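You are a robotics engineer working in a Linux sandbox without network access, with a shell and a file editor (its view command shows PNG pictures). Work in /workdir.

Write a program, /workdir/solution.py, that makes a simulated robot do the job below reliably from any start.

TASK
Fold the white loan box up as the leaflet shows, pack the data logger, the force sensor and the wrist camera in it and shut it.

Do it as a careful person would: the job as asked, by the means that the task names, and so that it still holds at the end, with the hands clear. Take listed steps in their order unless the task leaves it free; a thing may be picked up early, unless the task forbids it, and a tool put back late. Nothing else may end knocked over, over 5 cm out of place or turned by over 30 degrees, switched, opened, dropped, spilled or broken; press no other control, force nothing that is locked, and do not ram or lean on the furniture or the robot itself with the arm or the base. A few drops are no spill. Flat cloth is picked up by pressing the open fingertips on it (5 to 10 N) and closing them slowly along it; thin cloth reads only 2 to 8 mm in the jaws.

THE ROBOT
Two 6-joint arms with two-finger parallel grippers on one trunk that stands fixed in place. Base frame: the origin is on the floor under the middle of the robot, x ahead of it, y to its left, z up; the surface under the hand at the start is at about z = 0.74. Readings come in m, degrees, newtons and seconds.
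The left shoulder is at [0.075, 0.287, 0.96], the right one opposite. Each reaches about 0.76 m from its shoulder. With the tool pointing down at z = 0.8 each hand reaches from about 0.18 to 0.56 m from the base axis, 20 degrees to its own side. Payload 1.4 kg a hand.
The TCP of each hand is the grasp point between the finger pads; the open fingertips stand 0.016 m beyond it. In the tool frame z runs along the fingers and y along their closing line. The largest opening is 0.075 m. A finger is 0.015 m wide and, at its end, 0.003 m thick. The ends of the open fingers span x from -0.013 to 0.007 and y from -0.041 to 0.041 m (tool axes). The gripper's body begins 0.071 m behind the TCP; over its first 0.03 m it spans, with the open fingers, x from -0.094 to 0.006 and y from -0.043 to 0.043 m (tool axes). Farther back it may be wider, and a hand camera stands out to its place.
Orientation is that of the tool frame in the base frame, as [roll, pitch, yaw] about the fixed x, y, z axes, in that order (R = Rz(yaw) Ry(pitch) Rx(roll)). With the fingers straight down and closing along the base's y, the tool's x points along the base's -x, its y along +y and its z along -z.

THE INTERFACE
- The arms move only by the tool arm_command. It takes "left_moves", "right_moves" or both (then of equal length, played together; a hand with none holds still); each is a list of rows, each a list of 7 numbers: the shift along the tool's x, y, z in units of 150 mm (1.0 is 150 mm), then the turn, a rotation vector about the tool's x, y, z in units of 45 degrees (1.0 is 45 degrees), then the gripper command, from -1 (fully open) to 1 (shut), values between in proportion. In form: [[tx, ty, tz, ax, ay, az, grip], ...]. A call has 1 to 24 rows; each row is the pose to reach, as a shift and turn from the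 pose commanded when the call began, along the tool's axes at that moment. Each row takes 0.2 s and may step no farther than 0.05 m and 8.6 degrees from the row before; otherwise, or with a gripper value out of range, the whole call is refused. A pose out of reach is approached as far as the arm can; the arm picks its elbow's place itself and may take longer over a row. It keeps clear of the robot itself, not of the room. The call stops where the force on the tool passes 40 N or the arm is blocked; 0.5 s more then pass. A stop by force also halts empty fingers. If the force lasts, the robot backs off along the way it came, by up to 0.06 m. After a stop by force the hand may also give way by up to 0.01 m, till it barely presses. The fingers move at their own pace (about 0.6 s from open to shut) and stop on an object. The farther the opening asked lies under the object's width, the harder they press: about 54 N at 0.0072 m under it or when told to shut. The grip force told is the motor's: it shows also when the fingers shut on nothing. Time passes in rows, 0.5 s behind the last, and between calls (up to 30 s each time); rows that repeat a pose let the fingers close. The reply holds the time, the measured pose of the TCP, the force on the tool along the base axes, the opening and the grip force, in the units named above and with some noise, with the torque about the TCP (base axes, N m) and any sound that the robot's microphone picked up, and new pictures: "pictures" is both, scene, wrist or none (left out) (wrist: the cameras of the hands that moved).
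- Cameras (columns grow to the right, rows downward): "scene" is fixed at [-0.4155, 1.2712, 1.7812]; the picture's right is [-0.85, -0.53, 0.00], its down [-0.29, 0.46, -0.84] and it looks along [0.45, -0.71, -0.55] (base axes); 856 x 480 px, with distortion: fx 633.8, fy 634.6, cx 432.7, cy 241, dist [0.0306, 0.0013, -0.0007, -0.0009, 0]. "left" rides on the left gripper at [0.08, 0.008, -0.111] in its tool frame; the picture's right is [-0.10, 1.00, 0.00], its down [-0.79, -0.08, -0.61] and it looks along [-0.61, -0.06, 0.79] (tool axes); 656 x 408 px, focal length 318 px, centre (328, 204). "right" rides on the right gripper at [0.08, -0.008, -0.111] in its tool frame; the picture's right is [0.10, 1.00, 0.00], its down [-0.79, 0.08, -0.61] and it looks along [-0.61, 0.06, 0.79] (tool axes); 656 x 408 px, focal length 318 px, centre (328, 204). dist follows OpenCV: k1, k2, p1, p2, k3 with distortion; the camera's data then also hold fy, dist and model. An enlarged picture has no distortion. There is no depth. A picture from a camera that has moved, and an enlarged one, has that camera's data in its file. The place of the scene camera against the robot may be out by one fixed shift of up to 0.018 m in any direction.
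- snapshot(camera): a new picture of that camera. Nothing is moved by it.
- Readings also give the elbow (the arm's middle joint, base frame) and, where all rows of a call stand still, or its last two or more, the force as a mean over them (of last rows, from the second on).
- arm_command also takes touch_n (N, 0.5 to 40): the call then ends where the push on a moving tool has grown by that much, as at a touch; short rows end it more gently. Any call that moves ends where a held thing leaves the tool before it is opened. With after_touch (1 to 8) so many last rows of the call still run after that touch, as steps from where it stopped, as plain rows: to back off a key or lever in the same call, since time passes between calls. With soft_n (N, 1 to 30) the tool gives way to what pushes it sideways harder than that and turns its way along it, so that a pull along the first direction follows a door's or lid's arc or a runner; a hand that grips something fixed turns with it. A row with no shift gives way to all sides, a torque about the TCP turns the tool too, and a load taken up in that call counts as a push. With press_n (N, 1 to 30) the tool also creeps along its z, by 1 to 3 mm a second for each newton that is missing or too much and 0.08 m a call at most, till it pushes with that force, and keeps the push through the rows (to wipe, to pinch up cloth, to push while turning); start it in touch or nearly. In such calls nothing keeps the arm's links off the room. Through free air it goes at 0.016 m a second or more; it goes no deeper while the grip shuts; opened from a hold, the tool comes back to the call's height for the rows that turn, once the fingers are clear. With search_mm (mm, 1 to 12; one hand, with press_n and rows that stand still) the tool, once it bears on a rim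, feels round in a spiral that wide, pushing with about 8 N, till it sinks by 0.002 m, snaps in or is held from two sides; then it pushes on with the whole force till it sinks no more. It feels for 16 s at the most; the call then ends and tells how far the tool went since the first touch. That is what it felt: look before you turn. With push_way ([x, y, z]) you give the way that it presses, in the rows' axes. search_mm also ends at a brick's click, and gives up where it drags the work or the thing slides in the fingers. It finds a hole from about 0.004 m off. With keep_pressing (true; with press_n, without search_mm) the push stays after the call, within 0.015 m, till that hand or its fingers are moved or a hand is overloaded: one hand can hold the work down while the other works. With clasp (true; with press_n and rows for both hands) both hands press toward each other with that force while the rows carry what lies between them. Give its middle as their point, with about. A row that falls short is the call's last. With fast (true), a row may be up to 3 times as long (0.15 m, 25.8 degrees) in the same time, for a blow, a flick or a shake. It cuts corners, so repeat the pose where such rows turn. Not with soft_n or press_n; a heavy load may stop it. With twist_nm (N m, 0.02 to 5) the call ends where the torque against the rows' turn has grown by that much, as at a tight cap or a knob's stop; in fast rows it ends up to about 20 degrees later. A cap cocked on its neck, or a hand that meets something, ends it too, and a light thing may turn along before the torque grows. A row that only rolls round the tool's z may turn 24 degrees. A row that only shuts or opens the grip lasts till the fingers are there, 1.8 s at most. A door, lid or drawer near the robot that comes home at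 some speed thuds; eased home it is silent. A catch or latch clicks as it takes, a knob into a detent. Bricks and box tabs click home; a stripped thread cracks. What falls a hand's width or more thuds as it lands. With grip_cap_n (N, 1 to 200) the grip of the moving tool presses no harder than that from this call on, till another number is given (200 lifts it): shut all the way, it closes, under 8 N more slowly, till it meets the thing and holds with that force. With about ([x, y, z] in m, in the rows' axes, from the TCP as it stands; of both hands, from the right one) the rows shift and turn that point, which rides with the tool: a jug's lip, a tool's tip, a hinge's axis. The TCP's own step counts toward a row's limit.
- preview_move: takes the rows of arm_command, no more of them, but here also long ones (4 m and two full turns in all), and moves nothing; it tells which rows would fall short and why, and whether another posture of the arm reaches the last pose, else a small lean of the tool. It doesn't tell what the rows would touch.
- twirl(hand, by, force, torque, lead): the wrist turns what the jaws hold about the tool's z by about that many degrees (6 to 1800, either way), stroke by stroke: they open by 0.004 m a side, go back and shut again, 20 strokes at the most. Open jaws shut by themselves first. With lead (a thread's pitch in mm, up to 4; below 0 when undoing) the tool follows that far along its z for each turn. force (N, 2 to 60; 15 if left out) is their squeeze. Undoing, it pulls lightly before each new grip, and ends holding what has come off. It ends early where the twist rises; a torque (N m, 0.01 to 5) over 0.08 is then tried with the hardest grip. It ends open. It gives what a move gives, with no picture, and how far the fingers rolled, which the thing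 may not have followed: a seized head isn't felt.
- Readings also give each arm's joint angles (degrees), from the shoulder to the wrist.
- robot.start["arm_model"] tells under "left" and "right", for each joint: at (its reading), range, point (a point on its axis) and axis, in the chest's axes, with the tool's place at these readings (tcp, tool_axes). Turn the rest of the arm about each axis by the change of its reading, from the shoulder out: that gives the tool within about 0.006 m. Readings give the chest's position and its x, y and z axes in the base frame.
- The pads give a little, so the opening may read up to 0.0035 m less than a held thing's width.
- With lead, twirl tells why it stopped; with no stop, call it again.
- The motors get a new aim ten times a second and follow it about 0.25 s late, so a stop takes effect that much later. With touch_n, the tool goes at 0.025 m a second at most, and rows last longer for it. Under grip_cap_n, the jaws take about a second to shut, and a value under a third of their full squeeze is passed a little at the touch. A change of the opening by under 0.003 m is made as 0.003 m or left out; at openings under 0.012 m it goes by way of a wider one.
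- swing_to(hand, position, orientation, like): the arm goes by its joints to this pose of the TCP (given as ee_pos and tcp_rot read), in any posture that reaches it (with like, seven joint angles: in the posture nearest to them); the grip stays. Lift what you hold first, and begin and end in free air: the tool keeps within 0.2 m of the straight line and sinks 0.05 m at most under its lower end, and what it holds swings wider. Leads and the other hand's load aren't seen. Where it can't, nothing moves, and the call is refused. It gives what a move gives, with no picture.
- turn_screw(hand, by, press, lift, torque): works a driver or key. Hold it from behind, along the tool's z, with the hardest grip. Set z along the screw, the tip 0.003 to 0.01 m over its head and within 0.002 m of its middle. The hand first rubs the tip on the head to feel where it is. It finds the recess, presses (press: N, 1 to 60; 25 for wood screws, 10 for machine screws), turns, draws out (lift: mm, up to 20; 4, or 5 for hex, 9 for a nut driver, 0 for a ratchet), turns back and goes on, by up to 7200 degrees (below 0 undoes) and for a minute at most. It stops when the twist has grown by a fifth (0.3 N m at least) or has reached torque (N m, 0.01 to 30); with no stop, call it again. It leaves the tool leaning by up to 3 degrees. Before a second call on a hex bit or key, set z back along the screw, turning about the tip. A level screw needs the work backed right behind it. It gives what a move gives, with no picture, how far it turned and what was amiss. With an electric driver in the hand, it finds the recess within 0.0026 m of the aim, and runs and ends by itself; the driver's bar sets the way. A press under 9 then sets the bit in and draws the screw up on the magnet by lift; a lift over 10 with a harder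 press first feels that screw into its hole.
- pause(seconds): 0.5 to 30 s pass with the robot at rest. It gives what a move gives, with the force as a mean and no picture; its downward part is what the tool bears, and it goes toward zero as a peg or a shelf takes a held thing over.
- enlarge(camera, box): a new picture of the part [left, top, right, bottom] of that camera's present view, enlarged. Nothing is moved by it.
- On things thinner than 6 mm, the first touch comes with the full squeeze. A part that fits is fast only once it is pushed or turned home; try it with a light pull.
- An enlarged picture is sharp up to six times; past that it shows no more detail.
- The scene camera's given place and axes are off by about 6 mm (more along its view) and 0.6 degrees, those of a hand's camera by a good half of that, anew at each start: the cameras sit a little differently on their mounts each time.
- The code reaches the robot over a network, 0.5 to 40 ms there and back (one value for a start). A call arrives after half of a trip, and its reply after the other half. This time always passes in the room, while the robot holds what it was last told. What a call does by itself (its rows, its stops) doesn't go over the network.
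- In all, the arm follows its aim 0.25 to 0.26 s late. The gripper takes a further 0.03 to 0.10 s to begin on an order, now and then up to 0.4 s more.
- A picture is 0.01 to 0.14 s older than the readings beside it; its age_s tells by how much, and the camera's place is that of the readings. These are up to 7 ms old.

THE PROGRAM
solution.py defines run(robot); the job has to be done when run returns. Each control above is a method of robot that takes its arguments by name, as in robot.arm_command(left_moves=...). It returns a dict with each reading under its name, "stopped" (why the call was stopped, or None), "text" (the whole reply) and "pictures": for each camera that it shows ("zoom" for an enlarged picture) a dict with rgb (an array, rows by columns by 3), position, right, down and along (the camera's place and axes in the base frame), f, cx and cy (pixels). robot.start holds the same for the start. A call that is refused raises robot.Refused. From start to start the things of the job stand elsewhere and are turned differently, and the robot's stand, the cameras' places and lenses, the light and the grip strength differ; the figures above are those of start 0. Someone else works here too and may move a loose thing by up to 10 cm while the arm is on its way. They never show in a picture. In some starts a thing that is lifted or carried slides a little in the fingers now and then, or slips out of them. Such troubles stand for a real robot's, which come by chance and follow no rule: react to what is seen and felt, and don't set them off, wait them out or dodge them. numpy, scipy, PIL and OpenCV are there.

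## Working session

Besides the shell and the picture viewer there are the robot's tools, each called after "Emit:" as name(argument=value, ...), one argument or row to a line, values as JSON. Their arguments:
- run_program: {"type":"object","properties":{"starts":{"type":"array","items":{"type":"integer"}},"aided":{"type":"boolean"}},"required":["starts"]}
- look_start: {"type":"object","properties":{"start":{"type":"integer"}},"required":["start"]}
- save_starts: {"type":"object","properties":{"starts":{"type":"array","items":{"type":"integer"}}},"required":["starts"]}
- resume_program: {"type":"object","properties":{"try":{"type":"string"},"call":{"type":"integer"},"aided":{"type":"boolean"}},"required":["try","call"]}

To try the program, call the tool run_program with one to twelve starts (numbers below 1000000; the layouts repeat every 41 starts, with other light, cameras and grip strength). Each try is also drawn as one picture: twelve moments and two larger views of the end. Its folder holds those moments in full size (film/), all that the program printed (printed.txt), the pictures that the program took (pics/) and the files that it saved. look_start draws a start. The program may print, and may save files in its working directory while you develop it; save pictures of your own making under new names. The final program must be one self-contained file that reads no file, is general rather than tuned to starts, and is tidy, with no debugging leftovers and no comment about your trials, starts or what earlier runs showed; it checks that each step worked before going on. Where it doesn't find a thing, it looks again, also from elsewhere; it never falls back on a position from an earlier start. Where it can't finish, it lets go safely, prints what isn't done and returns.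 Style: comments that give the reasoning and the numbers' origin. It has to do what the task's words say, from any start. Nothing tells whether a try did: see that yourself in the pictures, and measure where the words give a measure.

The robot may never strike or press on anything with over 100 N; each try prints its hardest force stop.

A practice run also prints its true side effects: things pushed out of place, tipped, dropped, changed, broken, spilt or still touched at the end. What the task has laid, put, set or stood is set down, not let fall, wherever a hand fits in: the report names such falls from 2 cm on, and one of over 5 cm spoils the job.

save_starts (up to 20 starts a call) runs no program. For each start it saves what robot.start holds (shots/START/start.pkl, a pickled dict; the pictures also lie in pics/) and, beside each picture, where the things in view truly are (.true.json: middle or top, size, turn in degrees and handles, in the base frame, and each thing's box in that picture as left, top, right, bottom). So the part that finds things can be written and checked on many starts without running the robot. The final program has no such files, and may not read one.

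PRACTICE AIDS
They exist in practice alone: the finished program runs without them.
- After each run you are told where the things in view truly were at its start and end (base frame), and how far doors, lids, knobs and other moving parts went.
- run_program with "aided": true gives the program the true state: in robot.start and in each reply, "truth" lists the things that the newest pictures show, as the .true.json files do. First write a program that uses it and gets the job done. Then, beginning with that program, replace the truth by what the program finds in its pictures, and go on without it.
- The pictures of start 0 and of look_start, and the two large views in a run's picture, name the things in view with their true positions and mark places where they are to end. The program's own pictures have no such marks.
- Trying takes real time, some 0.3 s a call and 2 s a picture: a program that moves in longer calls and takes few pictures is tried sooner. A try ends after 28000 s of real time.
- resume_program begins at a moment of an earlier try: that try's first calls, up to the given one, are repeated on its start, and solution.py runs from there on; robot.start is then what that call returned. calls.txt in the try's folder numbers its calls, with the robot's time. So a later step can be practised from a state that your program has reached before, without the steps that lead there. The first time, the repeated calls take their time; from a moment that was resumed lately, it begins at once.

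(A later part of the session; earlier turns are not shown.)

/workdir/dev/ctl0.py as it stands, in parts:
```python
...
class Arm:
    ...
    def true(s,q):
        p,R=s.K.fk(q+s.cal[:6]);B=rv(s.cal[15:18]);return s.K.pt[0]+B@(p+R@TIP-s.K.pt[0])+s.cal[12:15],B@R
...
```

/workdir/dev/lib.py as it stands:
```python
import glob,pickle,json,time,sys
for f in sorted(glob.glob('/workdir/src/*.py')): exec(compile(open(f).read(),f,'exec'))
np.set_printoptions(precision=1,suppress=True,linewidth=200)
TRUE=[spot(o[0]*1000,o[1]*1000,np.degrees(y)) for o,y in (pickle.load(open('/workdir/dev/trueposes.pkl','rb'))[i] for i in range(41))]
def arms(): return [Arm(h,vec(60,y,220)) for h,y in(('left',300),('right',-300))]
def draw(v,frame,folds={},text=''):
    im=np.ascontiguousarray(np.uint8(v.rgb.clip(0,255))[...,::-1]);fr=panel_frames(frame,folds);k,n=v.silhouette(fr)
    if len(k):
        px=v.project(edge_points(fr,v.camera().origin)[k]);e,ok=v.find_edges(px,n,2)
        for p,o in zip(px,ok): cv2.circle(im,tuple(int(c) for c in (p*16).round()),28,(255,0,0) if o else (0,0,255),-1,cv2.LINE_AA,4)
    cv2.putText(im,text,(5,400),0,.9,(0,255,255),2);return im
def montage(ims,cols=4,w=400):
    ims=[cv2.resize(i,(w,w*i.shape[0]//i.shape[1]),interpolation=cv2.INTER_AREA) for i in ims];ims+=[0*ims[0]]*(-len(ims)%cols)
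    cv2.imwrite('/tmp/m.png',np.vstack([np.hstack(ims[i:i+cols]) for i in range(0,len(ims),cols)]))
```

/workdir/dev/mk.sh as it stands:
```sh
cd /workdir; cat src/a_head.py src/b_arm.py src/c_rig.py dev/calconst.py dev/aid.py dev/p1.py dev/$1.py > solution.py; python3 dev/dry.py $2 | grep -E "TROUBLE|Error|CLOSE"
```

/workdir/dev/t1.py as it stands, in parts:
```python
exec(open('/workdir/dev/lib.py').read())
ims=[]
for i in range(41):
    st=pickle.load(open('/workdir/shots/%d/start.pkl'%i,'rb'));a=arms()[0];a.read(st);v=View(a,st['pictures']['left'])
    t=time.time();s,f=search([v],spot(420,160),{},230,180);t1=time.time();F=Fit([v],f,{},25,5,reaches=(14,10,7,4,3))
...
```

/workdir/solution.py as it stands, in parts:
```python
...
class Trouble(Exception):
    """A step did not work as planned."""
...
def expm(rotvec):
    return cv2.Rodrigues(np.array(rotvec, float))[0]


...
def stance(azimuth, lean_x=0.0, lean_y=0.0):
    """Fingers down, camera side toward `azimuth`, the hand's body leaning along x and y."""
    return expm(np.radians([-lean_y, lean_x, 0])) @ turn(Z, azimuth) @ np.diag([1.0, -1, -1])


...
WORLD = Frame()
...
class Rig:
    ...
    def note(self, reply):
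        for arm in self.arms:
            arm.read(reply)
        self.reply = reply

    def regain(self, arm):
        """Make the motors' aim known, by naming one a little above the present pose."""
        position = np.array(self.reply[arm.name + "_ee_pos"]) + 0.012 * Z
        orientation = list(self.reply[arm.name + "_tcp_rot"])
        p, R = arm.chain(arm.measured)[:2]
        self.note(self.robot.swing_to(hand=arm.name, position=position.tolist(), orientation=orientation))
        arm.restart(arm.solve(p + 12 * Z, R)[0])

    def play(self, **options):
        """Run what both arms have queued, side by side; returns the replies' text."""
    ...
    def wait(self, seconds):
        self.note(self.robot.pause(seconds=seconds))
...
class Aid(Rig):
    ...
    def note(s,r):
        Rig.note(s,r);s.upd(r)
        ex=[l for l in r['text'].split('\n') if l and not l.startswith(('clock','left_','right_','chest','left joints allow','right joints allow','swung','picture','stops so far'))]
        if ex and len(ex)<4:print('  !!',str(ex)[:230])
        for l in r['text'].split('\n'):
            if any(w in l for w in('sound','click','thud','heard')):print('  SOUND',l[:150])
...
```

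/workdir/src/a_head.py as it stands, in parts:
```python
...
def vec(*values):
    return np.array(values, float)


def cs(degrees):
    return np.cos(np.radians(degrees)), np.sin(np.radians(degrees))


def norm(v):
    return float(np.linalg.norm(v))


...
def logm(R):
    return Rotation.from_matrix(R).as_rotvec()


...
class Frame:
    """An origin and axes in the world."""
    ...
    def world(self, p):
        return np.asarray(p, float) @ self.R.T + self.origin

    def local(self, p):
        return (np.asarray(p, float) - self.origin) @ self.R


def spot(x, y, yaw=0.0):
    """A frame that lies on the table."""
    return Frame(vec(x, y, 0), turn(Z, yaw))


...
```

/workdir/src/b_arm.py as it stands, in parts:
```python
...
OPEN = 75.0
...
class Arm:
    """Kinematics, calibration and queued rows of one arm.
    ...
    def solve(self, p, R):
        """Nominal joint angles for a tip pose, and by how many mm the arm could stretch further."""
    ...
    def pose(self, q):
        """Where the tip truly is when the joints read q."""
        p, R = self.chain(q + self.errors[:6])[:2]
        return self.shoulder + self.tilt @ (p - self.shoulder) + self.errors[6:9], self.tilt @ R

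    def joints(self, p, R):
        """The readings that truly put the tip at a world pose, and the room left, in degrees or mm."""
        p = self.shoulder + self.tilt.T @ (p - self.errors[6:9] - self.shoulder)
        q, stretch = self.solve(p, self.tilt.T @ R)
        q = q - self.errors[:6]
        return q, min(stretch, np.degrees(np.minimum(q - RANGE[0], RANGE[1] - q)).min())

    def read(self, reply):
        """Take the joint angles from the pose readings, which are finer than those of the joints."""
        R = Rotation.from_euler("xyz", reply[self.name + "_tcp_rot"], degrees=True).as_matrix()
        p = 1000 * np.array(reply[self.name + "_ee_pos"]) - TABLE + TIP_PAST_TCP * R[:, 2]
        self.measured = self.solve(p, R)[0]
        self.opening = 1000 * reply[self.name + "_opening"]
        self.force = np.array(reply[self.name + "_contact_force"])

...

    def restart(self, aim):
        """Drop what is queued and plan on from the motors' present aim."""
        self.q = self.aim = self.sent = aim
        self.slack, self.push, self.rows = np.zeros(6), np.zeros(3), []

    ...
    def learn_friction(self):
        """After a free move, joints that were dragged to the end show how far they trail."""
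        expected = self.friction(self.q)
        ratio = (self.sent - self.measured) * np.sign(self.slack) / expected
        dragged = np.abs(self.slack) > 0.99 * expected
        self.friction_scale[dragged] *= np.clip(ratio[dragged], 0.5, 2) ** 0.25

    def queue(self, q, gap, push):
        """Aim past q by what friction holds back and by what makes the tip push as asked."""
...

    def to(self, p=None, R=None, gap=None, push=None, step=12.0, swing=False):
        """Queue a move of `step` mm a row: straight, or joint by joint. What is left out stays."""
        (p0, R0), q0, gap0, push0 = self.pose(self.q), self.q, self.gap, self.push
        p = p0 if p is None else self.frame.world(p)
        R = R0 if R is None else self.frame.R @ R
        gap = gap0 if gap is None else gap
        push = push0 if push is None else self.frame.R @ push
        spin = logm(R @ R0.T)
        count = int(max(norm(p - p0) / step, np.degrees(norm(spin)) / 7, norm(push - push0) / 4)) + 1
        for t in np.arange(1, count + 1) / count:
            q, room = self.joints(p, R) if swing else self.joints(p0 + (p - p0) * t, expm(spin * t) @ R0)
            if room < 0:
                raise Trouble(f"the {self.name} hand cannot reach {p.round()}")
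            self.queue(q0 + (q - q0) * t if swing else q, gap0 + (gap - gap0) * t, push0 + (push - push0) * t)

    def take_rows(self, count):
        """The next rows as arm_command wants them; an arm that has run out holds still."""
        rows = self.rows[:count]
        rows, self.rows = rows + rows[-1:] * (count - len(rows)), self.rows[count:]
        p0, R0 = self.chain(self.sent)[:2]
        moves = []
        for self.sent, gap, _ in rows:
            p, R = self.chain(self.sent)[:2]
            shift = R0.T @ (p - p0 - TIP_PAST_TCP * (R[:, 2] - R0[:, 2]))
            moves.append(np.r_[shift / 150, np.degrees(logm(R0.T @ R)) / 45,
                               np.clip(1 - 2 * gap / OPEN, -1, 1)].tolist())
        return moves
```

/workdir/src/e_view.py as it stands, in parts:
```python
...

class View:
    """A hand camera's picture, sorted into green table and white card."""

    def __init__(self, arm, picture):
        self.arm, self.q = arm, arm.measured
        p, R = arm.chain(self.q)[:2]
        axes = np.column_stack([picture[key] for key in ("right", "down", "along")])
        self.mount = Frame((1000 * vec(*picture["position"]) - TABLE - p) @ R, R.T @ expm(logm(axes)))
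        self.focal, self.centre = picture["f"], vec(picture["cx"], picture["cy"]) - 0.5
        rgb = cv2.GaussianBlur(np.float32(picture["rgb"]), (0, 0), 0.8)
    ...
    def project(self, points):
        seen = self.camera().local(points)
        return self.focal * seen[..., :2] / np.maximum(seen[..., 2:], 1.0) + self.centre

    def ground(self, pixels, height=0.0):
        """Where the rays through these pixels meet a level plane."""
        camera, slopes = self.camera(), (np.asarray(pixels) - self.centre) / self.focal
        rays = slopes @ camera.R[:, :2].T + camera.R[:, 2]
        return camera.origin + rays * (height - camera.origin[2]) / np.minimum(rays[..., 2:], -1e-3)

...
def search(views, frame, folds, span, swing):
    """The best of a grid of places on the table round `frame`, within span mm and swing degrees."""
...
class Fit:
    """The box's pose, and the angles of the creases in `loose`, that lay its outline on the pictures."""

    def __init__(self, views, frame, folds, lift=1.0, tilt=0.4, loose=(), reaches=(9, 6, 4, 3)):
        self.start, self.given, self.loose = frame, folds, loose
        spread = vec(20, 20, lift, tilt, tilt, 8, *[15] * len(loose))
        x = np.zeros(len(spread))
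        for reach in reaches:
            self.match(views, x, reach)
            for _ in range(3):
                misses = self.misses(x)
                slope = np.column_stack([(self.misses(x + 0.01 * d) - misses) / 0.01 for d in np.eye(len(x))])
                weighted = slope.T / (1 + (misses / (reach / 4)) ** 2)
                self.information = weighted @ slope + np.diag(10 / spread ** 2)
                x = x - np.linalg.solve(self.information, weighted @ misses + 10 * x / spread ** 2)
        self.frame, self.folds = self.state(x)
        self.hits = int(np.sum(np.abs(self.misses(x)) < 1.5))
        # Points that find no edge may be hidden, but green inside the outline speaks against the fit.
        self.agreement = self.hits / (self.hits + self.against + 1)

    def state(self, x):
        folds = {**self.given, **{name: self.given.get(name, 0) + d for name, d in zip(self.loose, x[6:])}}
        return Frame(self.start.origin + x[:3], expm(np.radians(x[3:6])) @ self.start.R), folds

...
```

View /tmp/m.png

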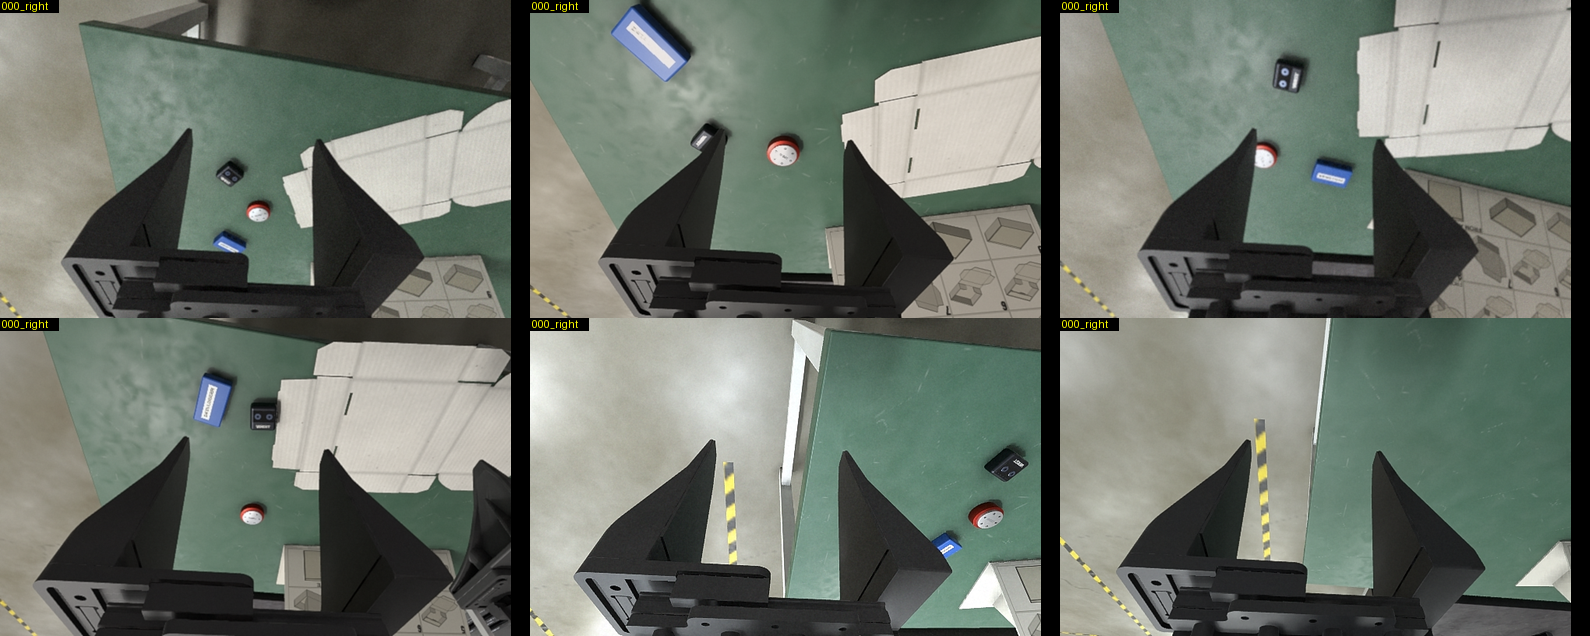

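```bash
cd /workdir && python3 - <<'E'
import re
s=open('src/e_view.py').read()
s=s.replace('''class View:
''','''def adjust(misses, x, spread, tolerance, rounds=3):
    """Gauss-Newton steps that shrug off misses well over `tolerance`, with x expected within `spread`."""
    for _ in range(rounds):
        miss = misses(x)
        slope = np.column_stack([(misses(x + d) - miss) / d.sum() for d in np.diag(spread / 1000)])
        weighted = slope.T / (1 + (miss / tolerance) ** 2)
        information = weighted @ slope + np.diag(spread ** -2)
        x = x - np.linalg.solve(information, weighted @ miss + x / spread ** 2)
    return x, information


class View:
''')
a=s.index("            for _ in range(3):\n                misses = self.misses(x)");b=s.index("        self.frame, self.folds = self.state(x)")
s=s[:a]+"            # Neighbouring points err together, so each counts as if it were good to 3 pixels only.\n            x, self.information = adjust(lambda x: self.misses(x) / 3, x, spread, reach / 12)\n"+s[b:]
open('src/e_view.py','w').write(s)
E
cat > src/f_find.py <<'E'


class Sighting:
    """The flat blank as one camera saw it: the target that the arms are calibrated on."""

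    def __init__(self, view, guess):
        fit, camera = Fit([view], guess, {}, 25, 5, reaches=(14, 9, 5, 3)), view.camera()
        self.view, self.good = view, fit.hits > 45 and fit.agreement > 0.9
        self.seen = Frame(camera.local(fit.frame.origin), camera.R.T @ fit.frame.R)
        # Play in the gears moves the camera by 0.6 mm and 0.15 degrees, however sharp the picture is.
        lever = np.eye(6)
        lever[:3, 3:] = np.radians(np.cross(np.eye(3), fit.frame.origin - camera.origin).T)
        doubt = np.linalg.inv(fit.information) / 9 + lever @ np.diag(np.repeat([0.6, 0.15], 3) ** 2) @ lever.T
        self.weight = np.linalg.cholesky(np.linalg.inv(doubt)).T

    def frame(self):
        camera = self.view.camera()
        return Frame(camera.world(self.seen.origin), camera.R @ self.seen.R)

    def miss(self, blank):
        frame = self.frame()
        return self.weight @ np.r_[frame.origin - blank.origin, np.degrees(logm(frame.R @ blank.R.T))]


# How far the entries of Arm.errors may be out. The wrist's joints carry most of the task's 2 to 6 degrees.
ERROR_SPREAD = np.r_[np.radians([1, 1, 1, 2.5, 2.5, 2.5]), [8] * 3, np.radians([0.6] * 3),
                     [3.5] * 3, np.radians([0.4] * 3)]


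def calibrate(arms, surveys):
    """Make all sightings of each survey agree on one place; returns the blank's place in the last."""
    def misses(x):
        for arm, errors in zip(arms, x[:36].reshape(2, 18)):
            arm.calibrate(errors)
        blanks = [spot(*place) for place in places + x[36:].reshape(-1, 3)]
        return np.concatenate([seen.miss(blank) for survey, blank in zip(surveys, blanks) for seen in survey])

    places = np.array([(*survey[0].frame().origin[:2], survey[0].frame().yaw) for survey in surveys])
    x = np.r_[arms[0].errors, arms[1].errors, np.zeros(places.size)]
    for tolerance in (30, 3):
        x = adjust(misses, x, np.r_[ERROR_SPREAD, ERROR_SPREAD, [100] * places.size], tolerance)[0]
    misses(x)
    return spot(*(places[-1] + x[-3:]))


def block(length, width, height):
    return np.array([(x * length / 2, y * width / 2, z) for x in (-1, 1) for y in (-1, 1) for z in (0, height)])


# Corners of the three instruments, and after how many degrees each looks the same again.
ITEMS = {
    "data logger": (block(72, 44, 20), 180),
    "wrist camera": (block(42, 42, 21), 90),
    "force sensor": (np.array([(*26 * vec(*cs(a)), z) for a in range(0, 360, 15) for z in (0, 18)]), 15),
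}
COMPASS = np.array(cs(np.arange(0, 360, 15)))


def find_item(view, name):
    """The best match for an instrument in a view: by how many mm its outline is off, and its place."""
    red, green, blue = cv2.split(view.rgb)
    mask = {"data logger": blue > 1.15 * green + 8, "force sensor": red > 1.35 * green + 8,
            "wrist camera": (view.table < 0.5) & (view.rgb.max(2) < 60)}[name]
    corners, period = ITEMS[name]
    best = np.inf, None
    for contour in cv2.findContours(np.uint8(mask), cv2.RETR_EXTERNAL, cv2.CHAIN_APPROX_SIMPLE)[0]:
        hull = cv2.convexHull(contour)[:, 0]
        middle = view.ground((hull.max(0) + hull.min(0)) / 2, 10)
        scale = view.camera().local(middle)[2] / view.focal
        if not 1000 < cv2.contourArea(hull) * scale ** 2 < 9000 or scale > 2.5:
            continue

        def misses(x):
            outline = view.project(spot(*(middle[:2] + x[:2]), x[2]).world(corners))
            return ((outline @ COMPASS).max(0) - (hull @ COMPASS).max(0)) * scale

        x = min((vec(0, 0, yaw) for yaw in range(0, period, 15)), key=lambda x: norm(misses(x)))
        x = adjust(misses, x, vec(50, 50, 500), 3)[0]
        error = norm(misses(x)) / len(COMPASS.T) ** 0.5
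        if error < best[0]:
            best = error, spot(*(middle[:2] + x[:2]), x[2])
    return best
E
cat > dev/t2.py <<'E'
exec(open('/workdir/dev/lib.py').read())
LAY=pickle.load(open('/workdir/dev/lay.pkl','rb'))
ims=[]
for i in range(41):
    st=pickle.load(open('/workdir/shots/%d/start.pkl'%i,'rb'));a=arms()[1];a.read(st);v=View(a,st['pictures']['right'])
    j=json.load(open(glob.glob('/workdir/shots/%d/**/*right*.true.json'%i,recursive=True)[0]));j=j if isinstance(j,list) else j.get('things',j);j={t['name']:t for t in j}
    for n in ITEMS:
        e,f=find_item(v,n)
        if n not in j and e>4: continue
        im=np.ascontiguousarray(np.uint8(v.rgb.clip(0,255))[...,::-1])
        if e<4:c=v.project(f.world((0,0,10)))
        else:
            k=[k for k in j[n] if 'box' in k][0];b=j[n][k];c=vec(b[0]+b[2],b[1]+b[3])/2
        im=cv2.resize(cv2.getRectSubPix(im,(90,90),tuple(map(float,c))),(112,112))
        if e<4:cv2.polylines(im,[cv2.convexHull(np.int32((v.project(f.world(ITEMS[n][0]))-c)*112/90+56))],True,(0,255,255))
        cv2.putText(im,'%d%s %.1f'%(i,n[0],e),(1,11),0,.42,(0,255,255));ims.append((n,im))
montage([m for n,m in sorted(ims,key=lambda t:t[0])],14,112)
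E
python3 dev/t2.py
```

```text
Traceback (most recent call last):
  File "/workdir/dev/t2.py", line 13, in <module>
    k=[k for k in j[n] if 'box' in k][0];b=j[n][k];c=vec(b[0]+b[2],b[1]+b[3])/2
      ~~~~~~~~~~~~~~~~~~~~~~~~~~~~~~~^^^
IndexError: list index out of range
```

View /tmp/m.png

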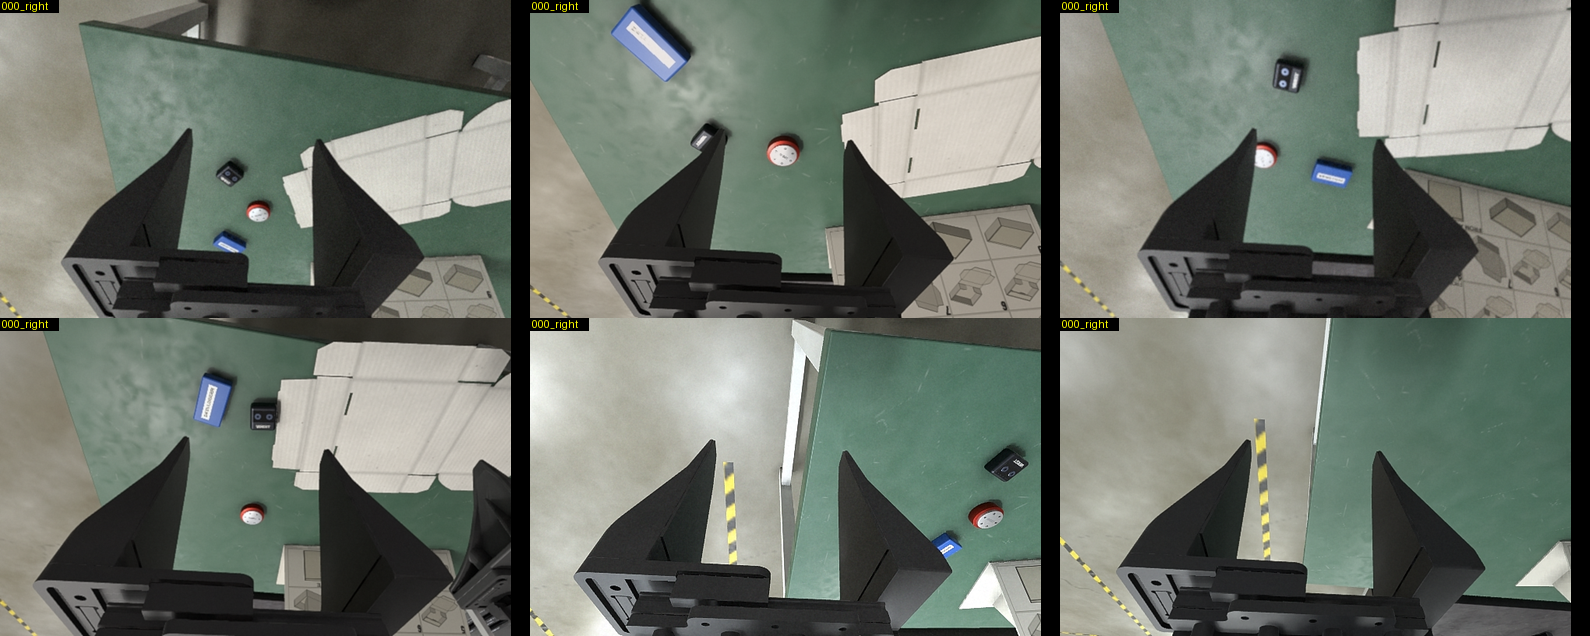

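```bash
cd /workdir && python3 -c "
import json,glob
j=json.load(open(glob.glob('/workdir/shots/9/**/*right*.true.json',recursive=True)[0]));j=j if isinstance(j,list) else j.get('things',j);print([t for t in j if 'logger' in t['name']])"
sed -i "s/k=\[k for k in j\[n\] if 'box' in k\]\[0\]/k=[k for k in j[n] if isinstance(j[n][k],list) and len(j[n][k])==4][0]/" dev/t2.py; python3 dev/t2.py
```

```text
[{'name': 'data logger', 'centre': [0.39, -0.378, 0.75], 'size': [0.072, 0.044, 0.02], 'yaw': 43.0, 'tilt': 0, 'foot_top_z': [0.74, 0.76], 'box': [104, 5, 207, 105]}]Traceback (most recent call last):
  File "/workdir/dev/t2.py", line 13, in <module>
    k=[k for k in j[n] if isinstance(j[n][k],list) and len(j[n][k])==4][0];b=j[n][k];c=vec(b[0]+b[2],b[1]+b[3])/2
      ~~~~~~~~~~~~~~~~~~~~~~~~~~~~~~~~~~~~~~~~~~~~~~~~~~~~~~~~~~~~~~~~~^^^
IndexError: list index out of range
```

View /tmp/m.png

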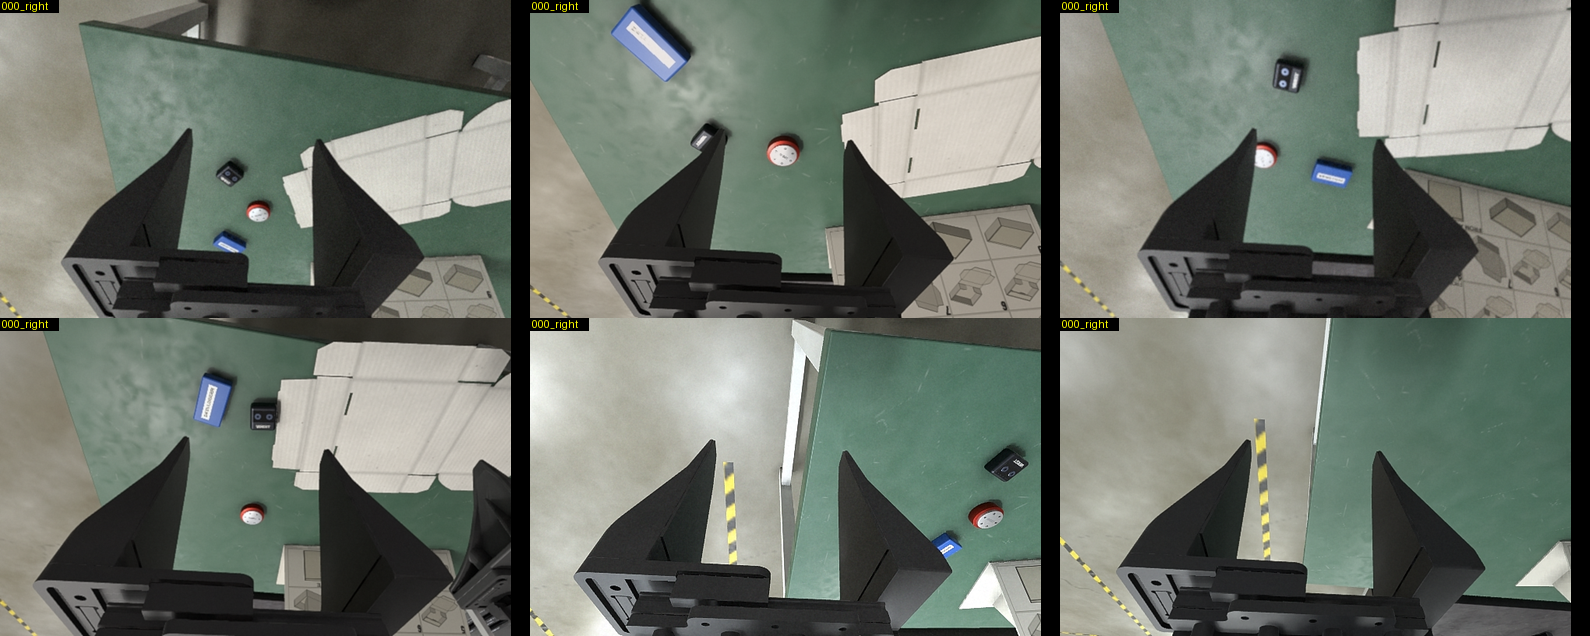

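```bash
cd /workdir && sed -i "s/j={t\['name'\]:t for t in j}/j={t['name']:t for t in j if t.get('box')}/" dev/t2.py; rm /tmp/m.png; python3 dev/t2.py
```

```text
(no output)
```

View /tmp/m.png

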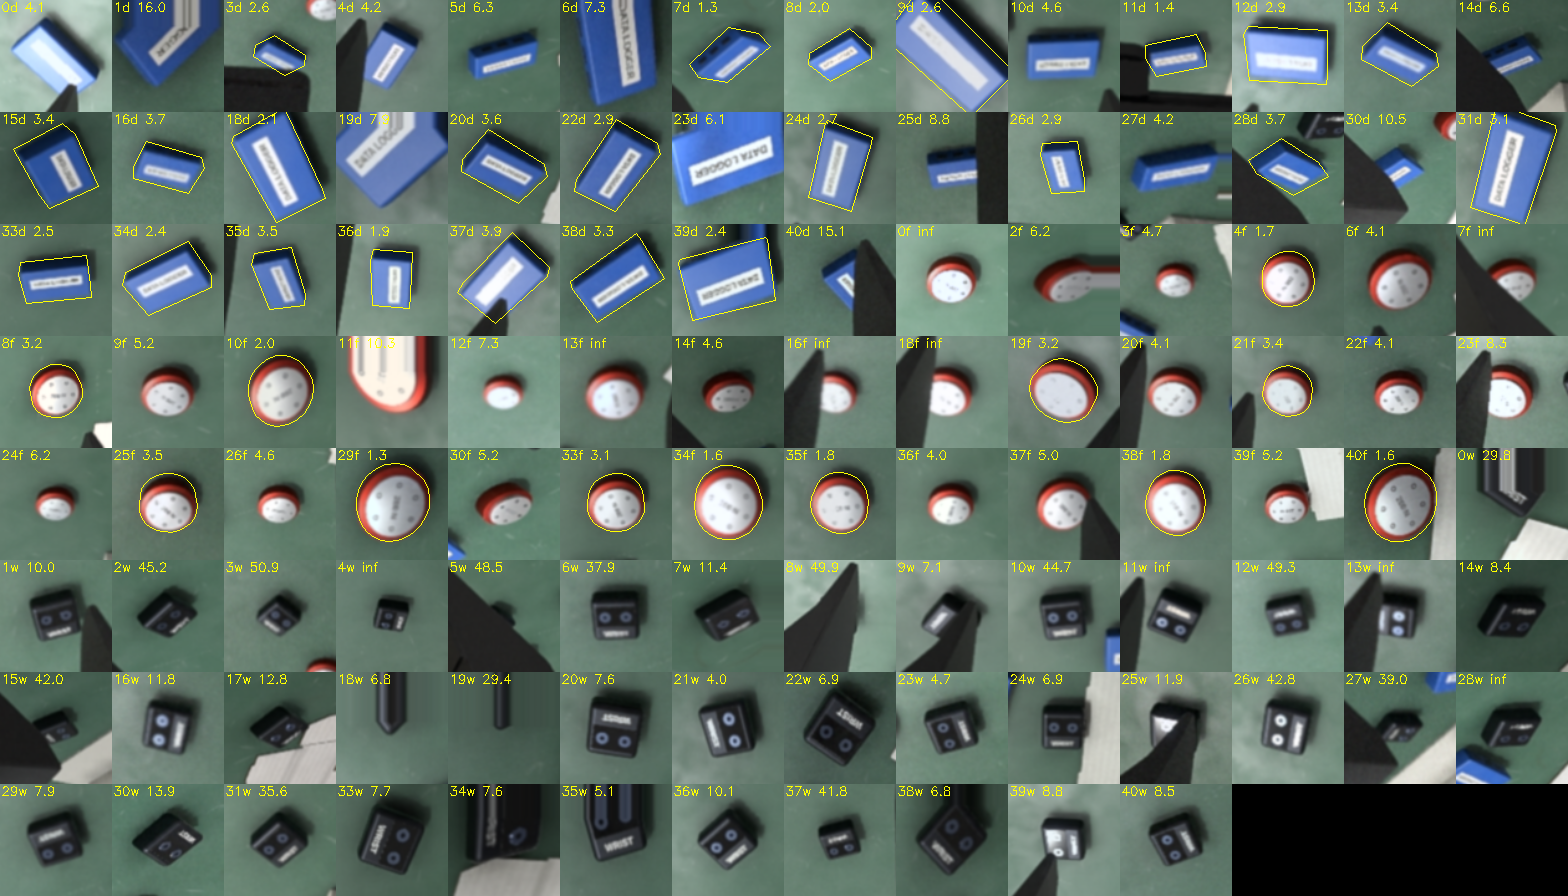

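```bash
cd /workdir && python3 - <<'E'
s=open('src/b_arm.py').read()
a=s.index("    def to(self");b=s.index("    def take_rows")
s=s[:a]+'''    def to(self, p=None, R=None, gap=None, push=None, step=12.0, swing=False):
        """Queue a move of `step` mm a row: straight, or joint by joint. What is left out stays."""
        (p0, R0), q0, gap0, push0 = self.pose(self.q), self.q, self.gap, self.push
        p = p0 if p is None else self.frame.world(p)
        R = R0 if R is None else self.frame.R @ R
        gap = gap0 if gap is None else gap
        push = push0 if push is None else self.frame.R @ push
        spin = logm(R @ R0.T)
        count = int(max(norm(p - p0) / step, np.degrees(norm(spin)) / 7, norm(push - push0) / 4)) + 1
        for t in np.arange(1, count + 1) / count:
            q, room = self.joints(p, R) if swing else self.joints(p0 + (p - p0) * t, expm(spin * t) @ R0)
            if room < 0:
                raise Trouble(f"the {self.name} hand cannot reach {p.round()}")
            if swing:  # the tip would dip on the way when the hand swings through upright
                between, axes = self.pose(q0 + (q - q0) * t)
                q = self.joints(between + max(p0[2] + (p[2] - p0[2]) * t - between[2], 0) * Z, axes)[0]
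            self.queue(q, gap0 + (gap - gap0) * t, push0 + (push - push0) * t)

    def rise(self, height):
        """Queue: stop pushing, then go straight up to at least this height."""
        self.to(push=0 * Z)
        self.to(np.maximum(self.goal()[0], (-np.inf, -np.inf, height)), step=20)

    def hover(self, p, R, gap, height):
        """Queue a way over everything lower than `height`, to above p."""
        self.rise(height)
        self.to((p[0], p[1], height), R, gap, step=35, swing=True)

'''+s[b:]
s=s.replace('''    def restart(self, aim):''','''    def goal(self):
        """The pose that the queued rows lead to, in the arm's present frame."""
        p, R = self.pose(self.q)
        return self.frame.local(p), self.frame.R.T @ R

    def reaches(self, p, R):
        """Beyond 60 degrees inward, the arm may meet the trunk."""
        q, room = self.joints(self.frame.world(p), self.frame.R @ R)
        return room > 5 and q[0] < np.radians(60)

    def restart(self, aim):''')
open('src/b_arm.py','w').write(s)
E
cat > src/g_bench.py <<'E'


# ---------------------------------------------------------------- knowing the bench

# Poses to calibrate in: turn of the camera toward the arm's own side, lean ahead, lean outward, height.
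# The high ones pass over anything on the table, the low ones are like those used in folding.
HIGH_VIEWS = [(45, -10, 10, 200), (90, 0, 0, 200), (70, 15, -15, 160), (20, -20, -10, 210), (0, 0, 0, 190),
              (-30, -10, 25, 190)]
LOW_VIEWS = [(45, 0, 0, 150), (120, 0, 0, 90), (90, -35, 15, 100), (90, 0, 30, 80), (80, 25, 15, 90),
             (0, 15, 0, 90), (-50, 0, 10, 100), (0, -10, 45, 90)]


class Bench(Rig):
    """What the robot knows of the table and the things on it, and how it finds that out."""

    def __init__(self, robot):
        super().__init__(robot)
        self.box, self.folds, self.items = None, {}, {}
        self.views = [View(arm, robot.start["pictures"][arm.name]) for arm in self.arms]
        self.surveys = []

    def view(self, arm):
        self.play()
        self.note(self.robot.snapshot(camera=arm.name))
        return View(arm, self.reply["pictures"][arm.name])

    def rest(self, *arms, apart=250):
        """Queue the way to where a hand is clear of the work and its camera looks at it."""
        for arm in arms:
            frame, arm.frame = arm.frame, WORLD
            arm.rise(80)
            arm.to((310, 50 + arm.side * apart, 180), stance(180 - 45 * arm.side), OPEN, step=35, swing=True)
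            arm.frame = frame

    def survey(self, poses):
        """Calibrate both arms by looking at the flat blank from many sides."""
        views = []
        for arm, other in (self.arms, self.arms[::-1]):
            self.rest(other, apart=380)
            self.play()
            arm.frame, target = WORLD, self.box.world((0, 50, 0)) + 50 * arm.side * Y
            for azimuth, ahead, outward, height in poses:
                R = stance(180 - arm.side * azimuth, ahead, arm.side * outward)
                sight = R @ (-80, 0, 127)  # from the camera past the fingertips
                p = target - sight * height / -sight[2]
                p = vec(np.clip(p[0], 280, 410), arm.side * np.clip(arm.side * p[1], 20, 450), height)
                if arm.reaches(p, R):
                    arm.to(p, R, OPEN, step=35, swing=True)
                    arm.to()
                    views.append(self.view(arm))
                    arm.learn_friction()
        self.views += views
        self.calibrate_on(views)

    def calibrate_on(self, views):
        for first in (True, False):
            sightings = [Sighting(view, search([view], self.box, {}, 80, 10)[1] if first and not self.surveys
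                                  else self.box) for view in views]
            sightings = [sighting for sighting in sightings if sighting.good]
            if min(sum(sighting.view.arm is arm for sighting in sightings) for arm in self.arms) < 2:
                raise Trouble("the blank is not seen well enough to calibrate on")
            self.box = calibrate(self.arms, self.surveys + [sightings])
        self.surveys.append(sightings)
E
cat > dev/rec.py <<'E'

# ---- development only: recorder
import pickle
np.set_printoptions(precision=1,suppress=True,linewidth=200)
class Rec:
    def __init__(s,robot): s.r=robot;s.start=robot.start;s.Refused=robot.Refused;s.log=[];s.T={};s.add('start',robot.start,True)
    def add(s,n,r,keep=False):
        s.T.update({t['name'].replace('white loan box','').strip():t for t in r.get('truth',[])})
        s.log.append((n,dict(r,pictures={c:{k:v for k,v in p.items() if keep or k!='rgb'} for c,p in (r.get('pictures') or {}).items()})))
    def __getattr__(s,n):
        def f(**k): r=getattr(s.r,n)(**k);s.add(n,r);return r
        return f
    def save(s): pickle.dump(s.log,open('log.pkl','wb'))
E
cat > dev/s1.py <<'E'
def run(robot):
    robot=Rec(robot);b=Bench(robot)
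    try:
        for a in b.arms:b.regain(a)
        b.box=Sighting(b.views[0],search(b.views[:1],spot(420,160),{},230,180)[1]).frame();b.box=spot(*b.box.origin[:2],b.box.yaw)
        b.survey(HIGH_VIEWS);R=b.right
        for p,S in(((280,-300,200),stance(180)),((420,-200,200),stance(180,-10)),((330,-150,200),stance(270))):R.to(p,S,step=35,swing=True);b.view(R)
        print(len(b.views)-2,len(b.surveys[0]),b.box.origin,round(b.box.yaw,1),round(np.median([norm(s.miss(b.box)) for s in b.surveys[0]]),1),b.reply['clock'])
    except Trouble as e: print('TROUBLE',e,b.reply['text'][-200:])
    finally: robot.save()
E
cat src/*.py dev/rec.py dev/s1.py > solution.py; python3 - <<'E'
import pickle
l=pickle.load(open('/workdir/runs/006_start23/log.pkl','rb'))
for e in l[:5]: print(e[0] if isinstance(e[0],str) else '', list(e[1].keys()) if isinstance(e[1],dict) else type(e[1]))
E
```

```text
start ['stopped', 'text', 'clock', 'left_ee_pos', 'left_tcp_rot', 'left_contact_force', 'left_ft_torque', 'left_opening', 'left_grip_force', 'left_joint angles', 'left_elbow', 'right_ee_pos', 'right_tcp_rot', 'right_contact_force', 'right_ft_torque', 'right_opening', 'right_grip_force', 'right_joint angles', 'right_elbow', 'chest position', 'chest axes', 'truth', 'pictures', 'arm_model']
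 ['stopped', 'text', 'clock', 'left_ee_pos', 'left_tcp_rot', 'left_contact_force', 'left_ft_torque', 'left_opening', 'left_grip_force', 'left_joint angles', 'left_elbow', 'right_ee_pos', 'right_tcp_rot', 'right_contact_force', 'right_ft_torque', 'right_opening', 'right_grip_force', 'right_joint angles', 'right_elbow', "left joints allow a turn about the tool's z of", "right joints allow a turn about the tool's z of", 'chest position', 'chest axes', 'truth', 'pictures']
left ['stopped', 'text', 'clock', 'left_ee_pos', 'left_tcp_rot', 'left_contact_force', 'left_ft_torque', 'left_opening', 'left_grip_force', 'left_joint angles', 'left_elbow', 'right_ee_pos', 'right_tcp_rot', 'right_contact_force', 'right_ft_torque', 'right_opening', 'right_grip_force', 'right_joint angles', 'right_elbow', "left joints allow a turn about the tool's z of", 'chest position', 'chest axes', 'truth', 'pictures']
left ['stopped', 'text', 'clock', 'left_ee_pos', 'left_tcp_rot', 'left_contact_force', 'left_mean force', 'left_ft_torque', 'left_opening', 'left_grip_force', 'left_joint angles', 'left_elbow', 'right_ee_pos', 'right_tcp_rot', 'right_contact_force', 'right_mean force', 'right_ft_torque', 'right_opening', 'right_grip_force', 'right_joint angles', 'right_elbow', "left joints allow a turn about the tool's z of", 'chest position', 'chest axes', 'truth', 'pictures']
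left ['stopped', 'text', 'clock', 'left_ee_pos', 'left_tcp_rot', 'left_contact_force', 'left_ft_torque', 'left_opening', 'left_grip_force', 'left_joint angles', 'left_elbow', 'right_ee_pos', 'right_tcp_rot', 'right_contact_force', 'right_ft_torque', 'right_opening', 'right_grip_force', 'right_joint angles', 'right_elbow', "left joints allow a turn about the tool's z of", 'chest position', 'chest axes', 'truth', 'pictures']
```

Emit:
run_program(
  starts=[2],
  aided=true,
)

```text
start 2: the program crashed; ended at 8 s after 5 calls; force stops 0; side effects: none; picture: runs/060_start2/film.png
truly, at the start (base frame, m): white loan box middle [0.373, 0.348, 0.741], turned -12.0 degrees; data logger middle [0.347, 0.073, 0.75], turned 48.0 degrees; white loan box inside top [0.374, 0.349, 0.743], turned -12.0 degrees; force sensor middle [0.468, 0.044, 0.75], turned 91.0 degrees; wrist camera middle [0.472, -0.083, 0.75], turned 159.0 degrees; white loan box front wall middle [0.351, 0.244, 0.741], turned to -0.0 degrees (shut 90.0, open 0.0); white loan box wall top middle [0.345, 0.216, 0.741], turned to -0.0 degrees (shut 90.0, open 0.0); white loan box left front ear middle [0.242, 0.266, 0.741], turned to -0.0 degrees (shut 90.0, open 0.0); white loan box inner wall middle [0.339, 0.19, 0.741], turned to 0.0 degrees (shut 90.0, open 0.0); white loan box left side middle [0.265, 0.371, 0.741], turned to 0.0 degrees (shut 90.0, open 0.0); white loan box right front ear middle [0.459, 0.219, 0.741], turned to -0.0 degrees (shut 90.0, open 0.0); white loan box right side middle [0.482, 0.324, 0.741], turned to 0.0 degrees (shut 90.0, open 0.0); white loan box back wall middle [0.396, 0.451, 0.741], turned to -0.0 degrees (shut 90.0, open 0.0); white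 loan box left back ear middle [0.287, 0.474, 0.741], turned to 0.0 degrees (shut 90.0, open 0.0); white loan box right back ear middle [0.504, 0.427, 0.741], turned to 0.0 degrees (shut 90.0, open 0.0); white loan box lid middle [0.417, 0.55, 0.741], turned to 0.0 degrees (shut 90.0, open 0.0)
truly, at the end (base frame, m): white loan box middle [0.373, 0.348, 0.741], turned -12.0 degrees; data logger middle [0.347, 0.073, 0.75], turned 48.0 degrees; white loan box inside top [0.374, 0.349, 0.743], turned -12.0 degrees; force sensor middle [0.468, 0.044, 0.75], turned 91.0 degrees; wrist camera middle [0.472, -0.083, 0.75], turned 159.0 degrees; white loan box left back ear middle [0.287, 0.474, 0.741], turned to 0.0 degrees (shut 90.0, open 0.0); white loan box left side middle [0.265, 0.371, 0.741], turned to 0.0 degrees (shut 90.0, open 0.0); white loan box back wall middle [0.396, 0.451, 0.741], turned to -0.0 degrees (shut 90.0, open 0.0); white loan box left lid wing middle [0.32, 0.575, 0.741], turned to 0.0 degrees (shut 90.0, open 0.0); white loan box lid middle [0.417, 0.55, 0.741], turned to 0.0 degrees (shut 90.0, open 0.0); white loan box left front ear middle [0.242, 0.266, 0.741], turned to -0.0 degrees (shut 90.0, open 0.0); white loan box front wall middle [0.351, 0.244, 0.741], turned to -0.0 degrees (shut 90.0, open 0.0); white loan box right back ear middle [0.504, 0.427, 0.741], turned to 0.0 degrees (shut 90.0, open 0.0); white loan box right side middle [0.482, 0.324, 0.741], turned to 0.0 degrees (shut 90.0, open 0.0); white loan box wall top middle [0.345, 0.216, 0.741], turned to -0.0 degrees (shut 90.0, open 0.0); white loan box lid flap middle [0.438, 0.644, 0.741], turned to 0.0 degrees (shut 90.0, open 0.0)
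truly, parts that move: white loan box front wall turns from 90 (shut) to 0 (open) degrees: -0 at the start, -0 to -0 on the way, -0 at the end; white loan box wall top turns from 90 (shut) to 0 (open) degrees: -0 at the start, -0 to -0 on the way, -0 at the end; white loan box left front ear turns from 90 (shut) to 0 (open) degrees: -0 at the start, -0 to -0 on the way, -0 at the end; white loan box inner wall turns from 90 (shut) to 0 (open) degrees: 0 at the start, 0 to 0 on the way, 0 at the end; white loan box left side turns from 90 (shut) to 0 (open) degrees: 0 at the start, 0 to 0 on the way, 0 at the end; white loan box right front ear turns from 90 (shut) to 0 (open) degrees: -0 at the start, -0 to -0 on the way, -0 at the end; white loan box right side turns from 90 (shut) to 0 (open) degrees: 0 at the start, 0 to 0 on the way, 0 at the end; white loan box back wall turns from 90 (shut) to 0 (open) degrees: -0 at the start, -0 to -0 on the way, -0 at the end
Traceback (most recent call last):
  File "solution.py", line 669, in run
    b.survey(HIGH_VIEWS);R=b.right
    ~~~~~~~~^^^^^^^^^^^^
  File "solution.py", line 637, in survey
    views.append(self.view(arm))
                 ~~~~~~~~~^^^^^
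  File "solution.py", line 611, in view
    self.note(self.robot.snapshot(camera=arm.name))
    ~~~~~~~~~^^^^^^^^^^^^^^^^^^^^^^^^^^^^^^^^^^^^^^
  File "solution.py", line 261, in note
    arm.read(reply)
    ~~~~~~~~^^^^^^^
  File "solution.py", line 152, in read
    R = Rotation.from_euler("xyz", reply[self.name + "_tcp_rot"], degrees=True).as_matrix()
                                   ~~~~~^^^^^^^^^^^^^^^^^^^^^^^^
KeyError: 'left_tcp_rot'
```

```bash
cd /workdir && python3 - <<'E'
s=open('src/g_bench.py').read()
s=s.replace('''        self.note(self.robot.snapshot(camera=arm.name))
        return View(arm, self.reply["pictures"][arm.name])''','''        self.wait(0.5)  # till the arm stands quite still
        return View(arm, self.robot.snapshot(camera=arm.name)["pictures"][arm.name])''').replace("                    arm.to()\n","")
open('src/g_bench.py','w').write(s)
E
cat src/*.py dev/rec.py dev/s1.py > solution.py
```

```text
(no output)
```

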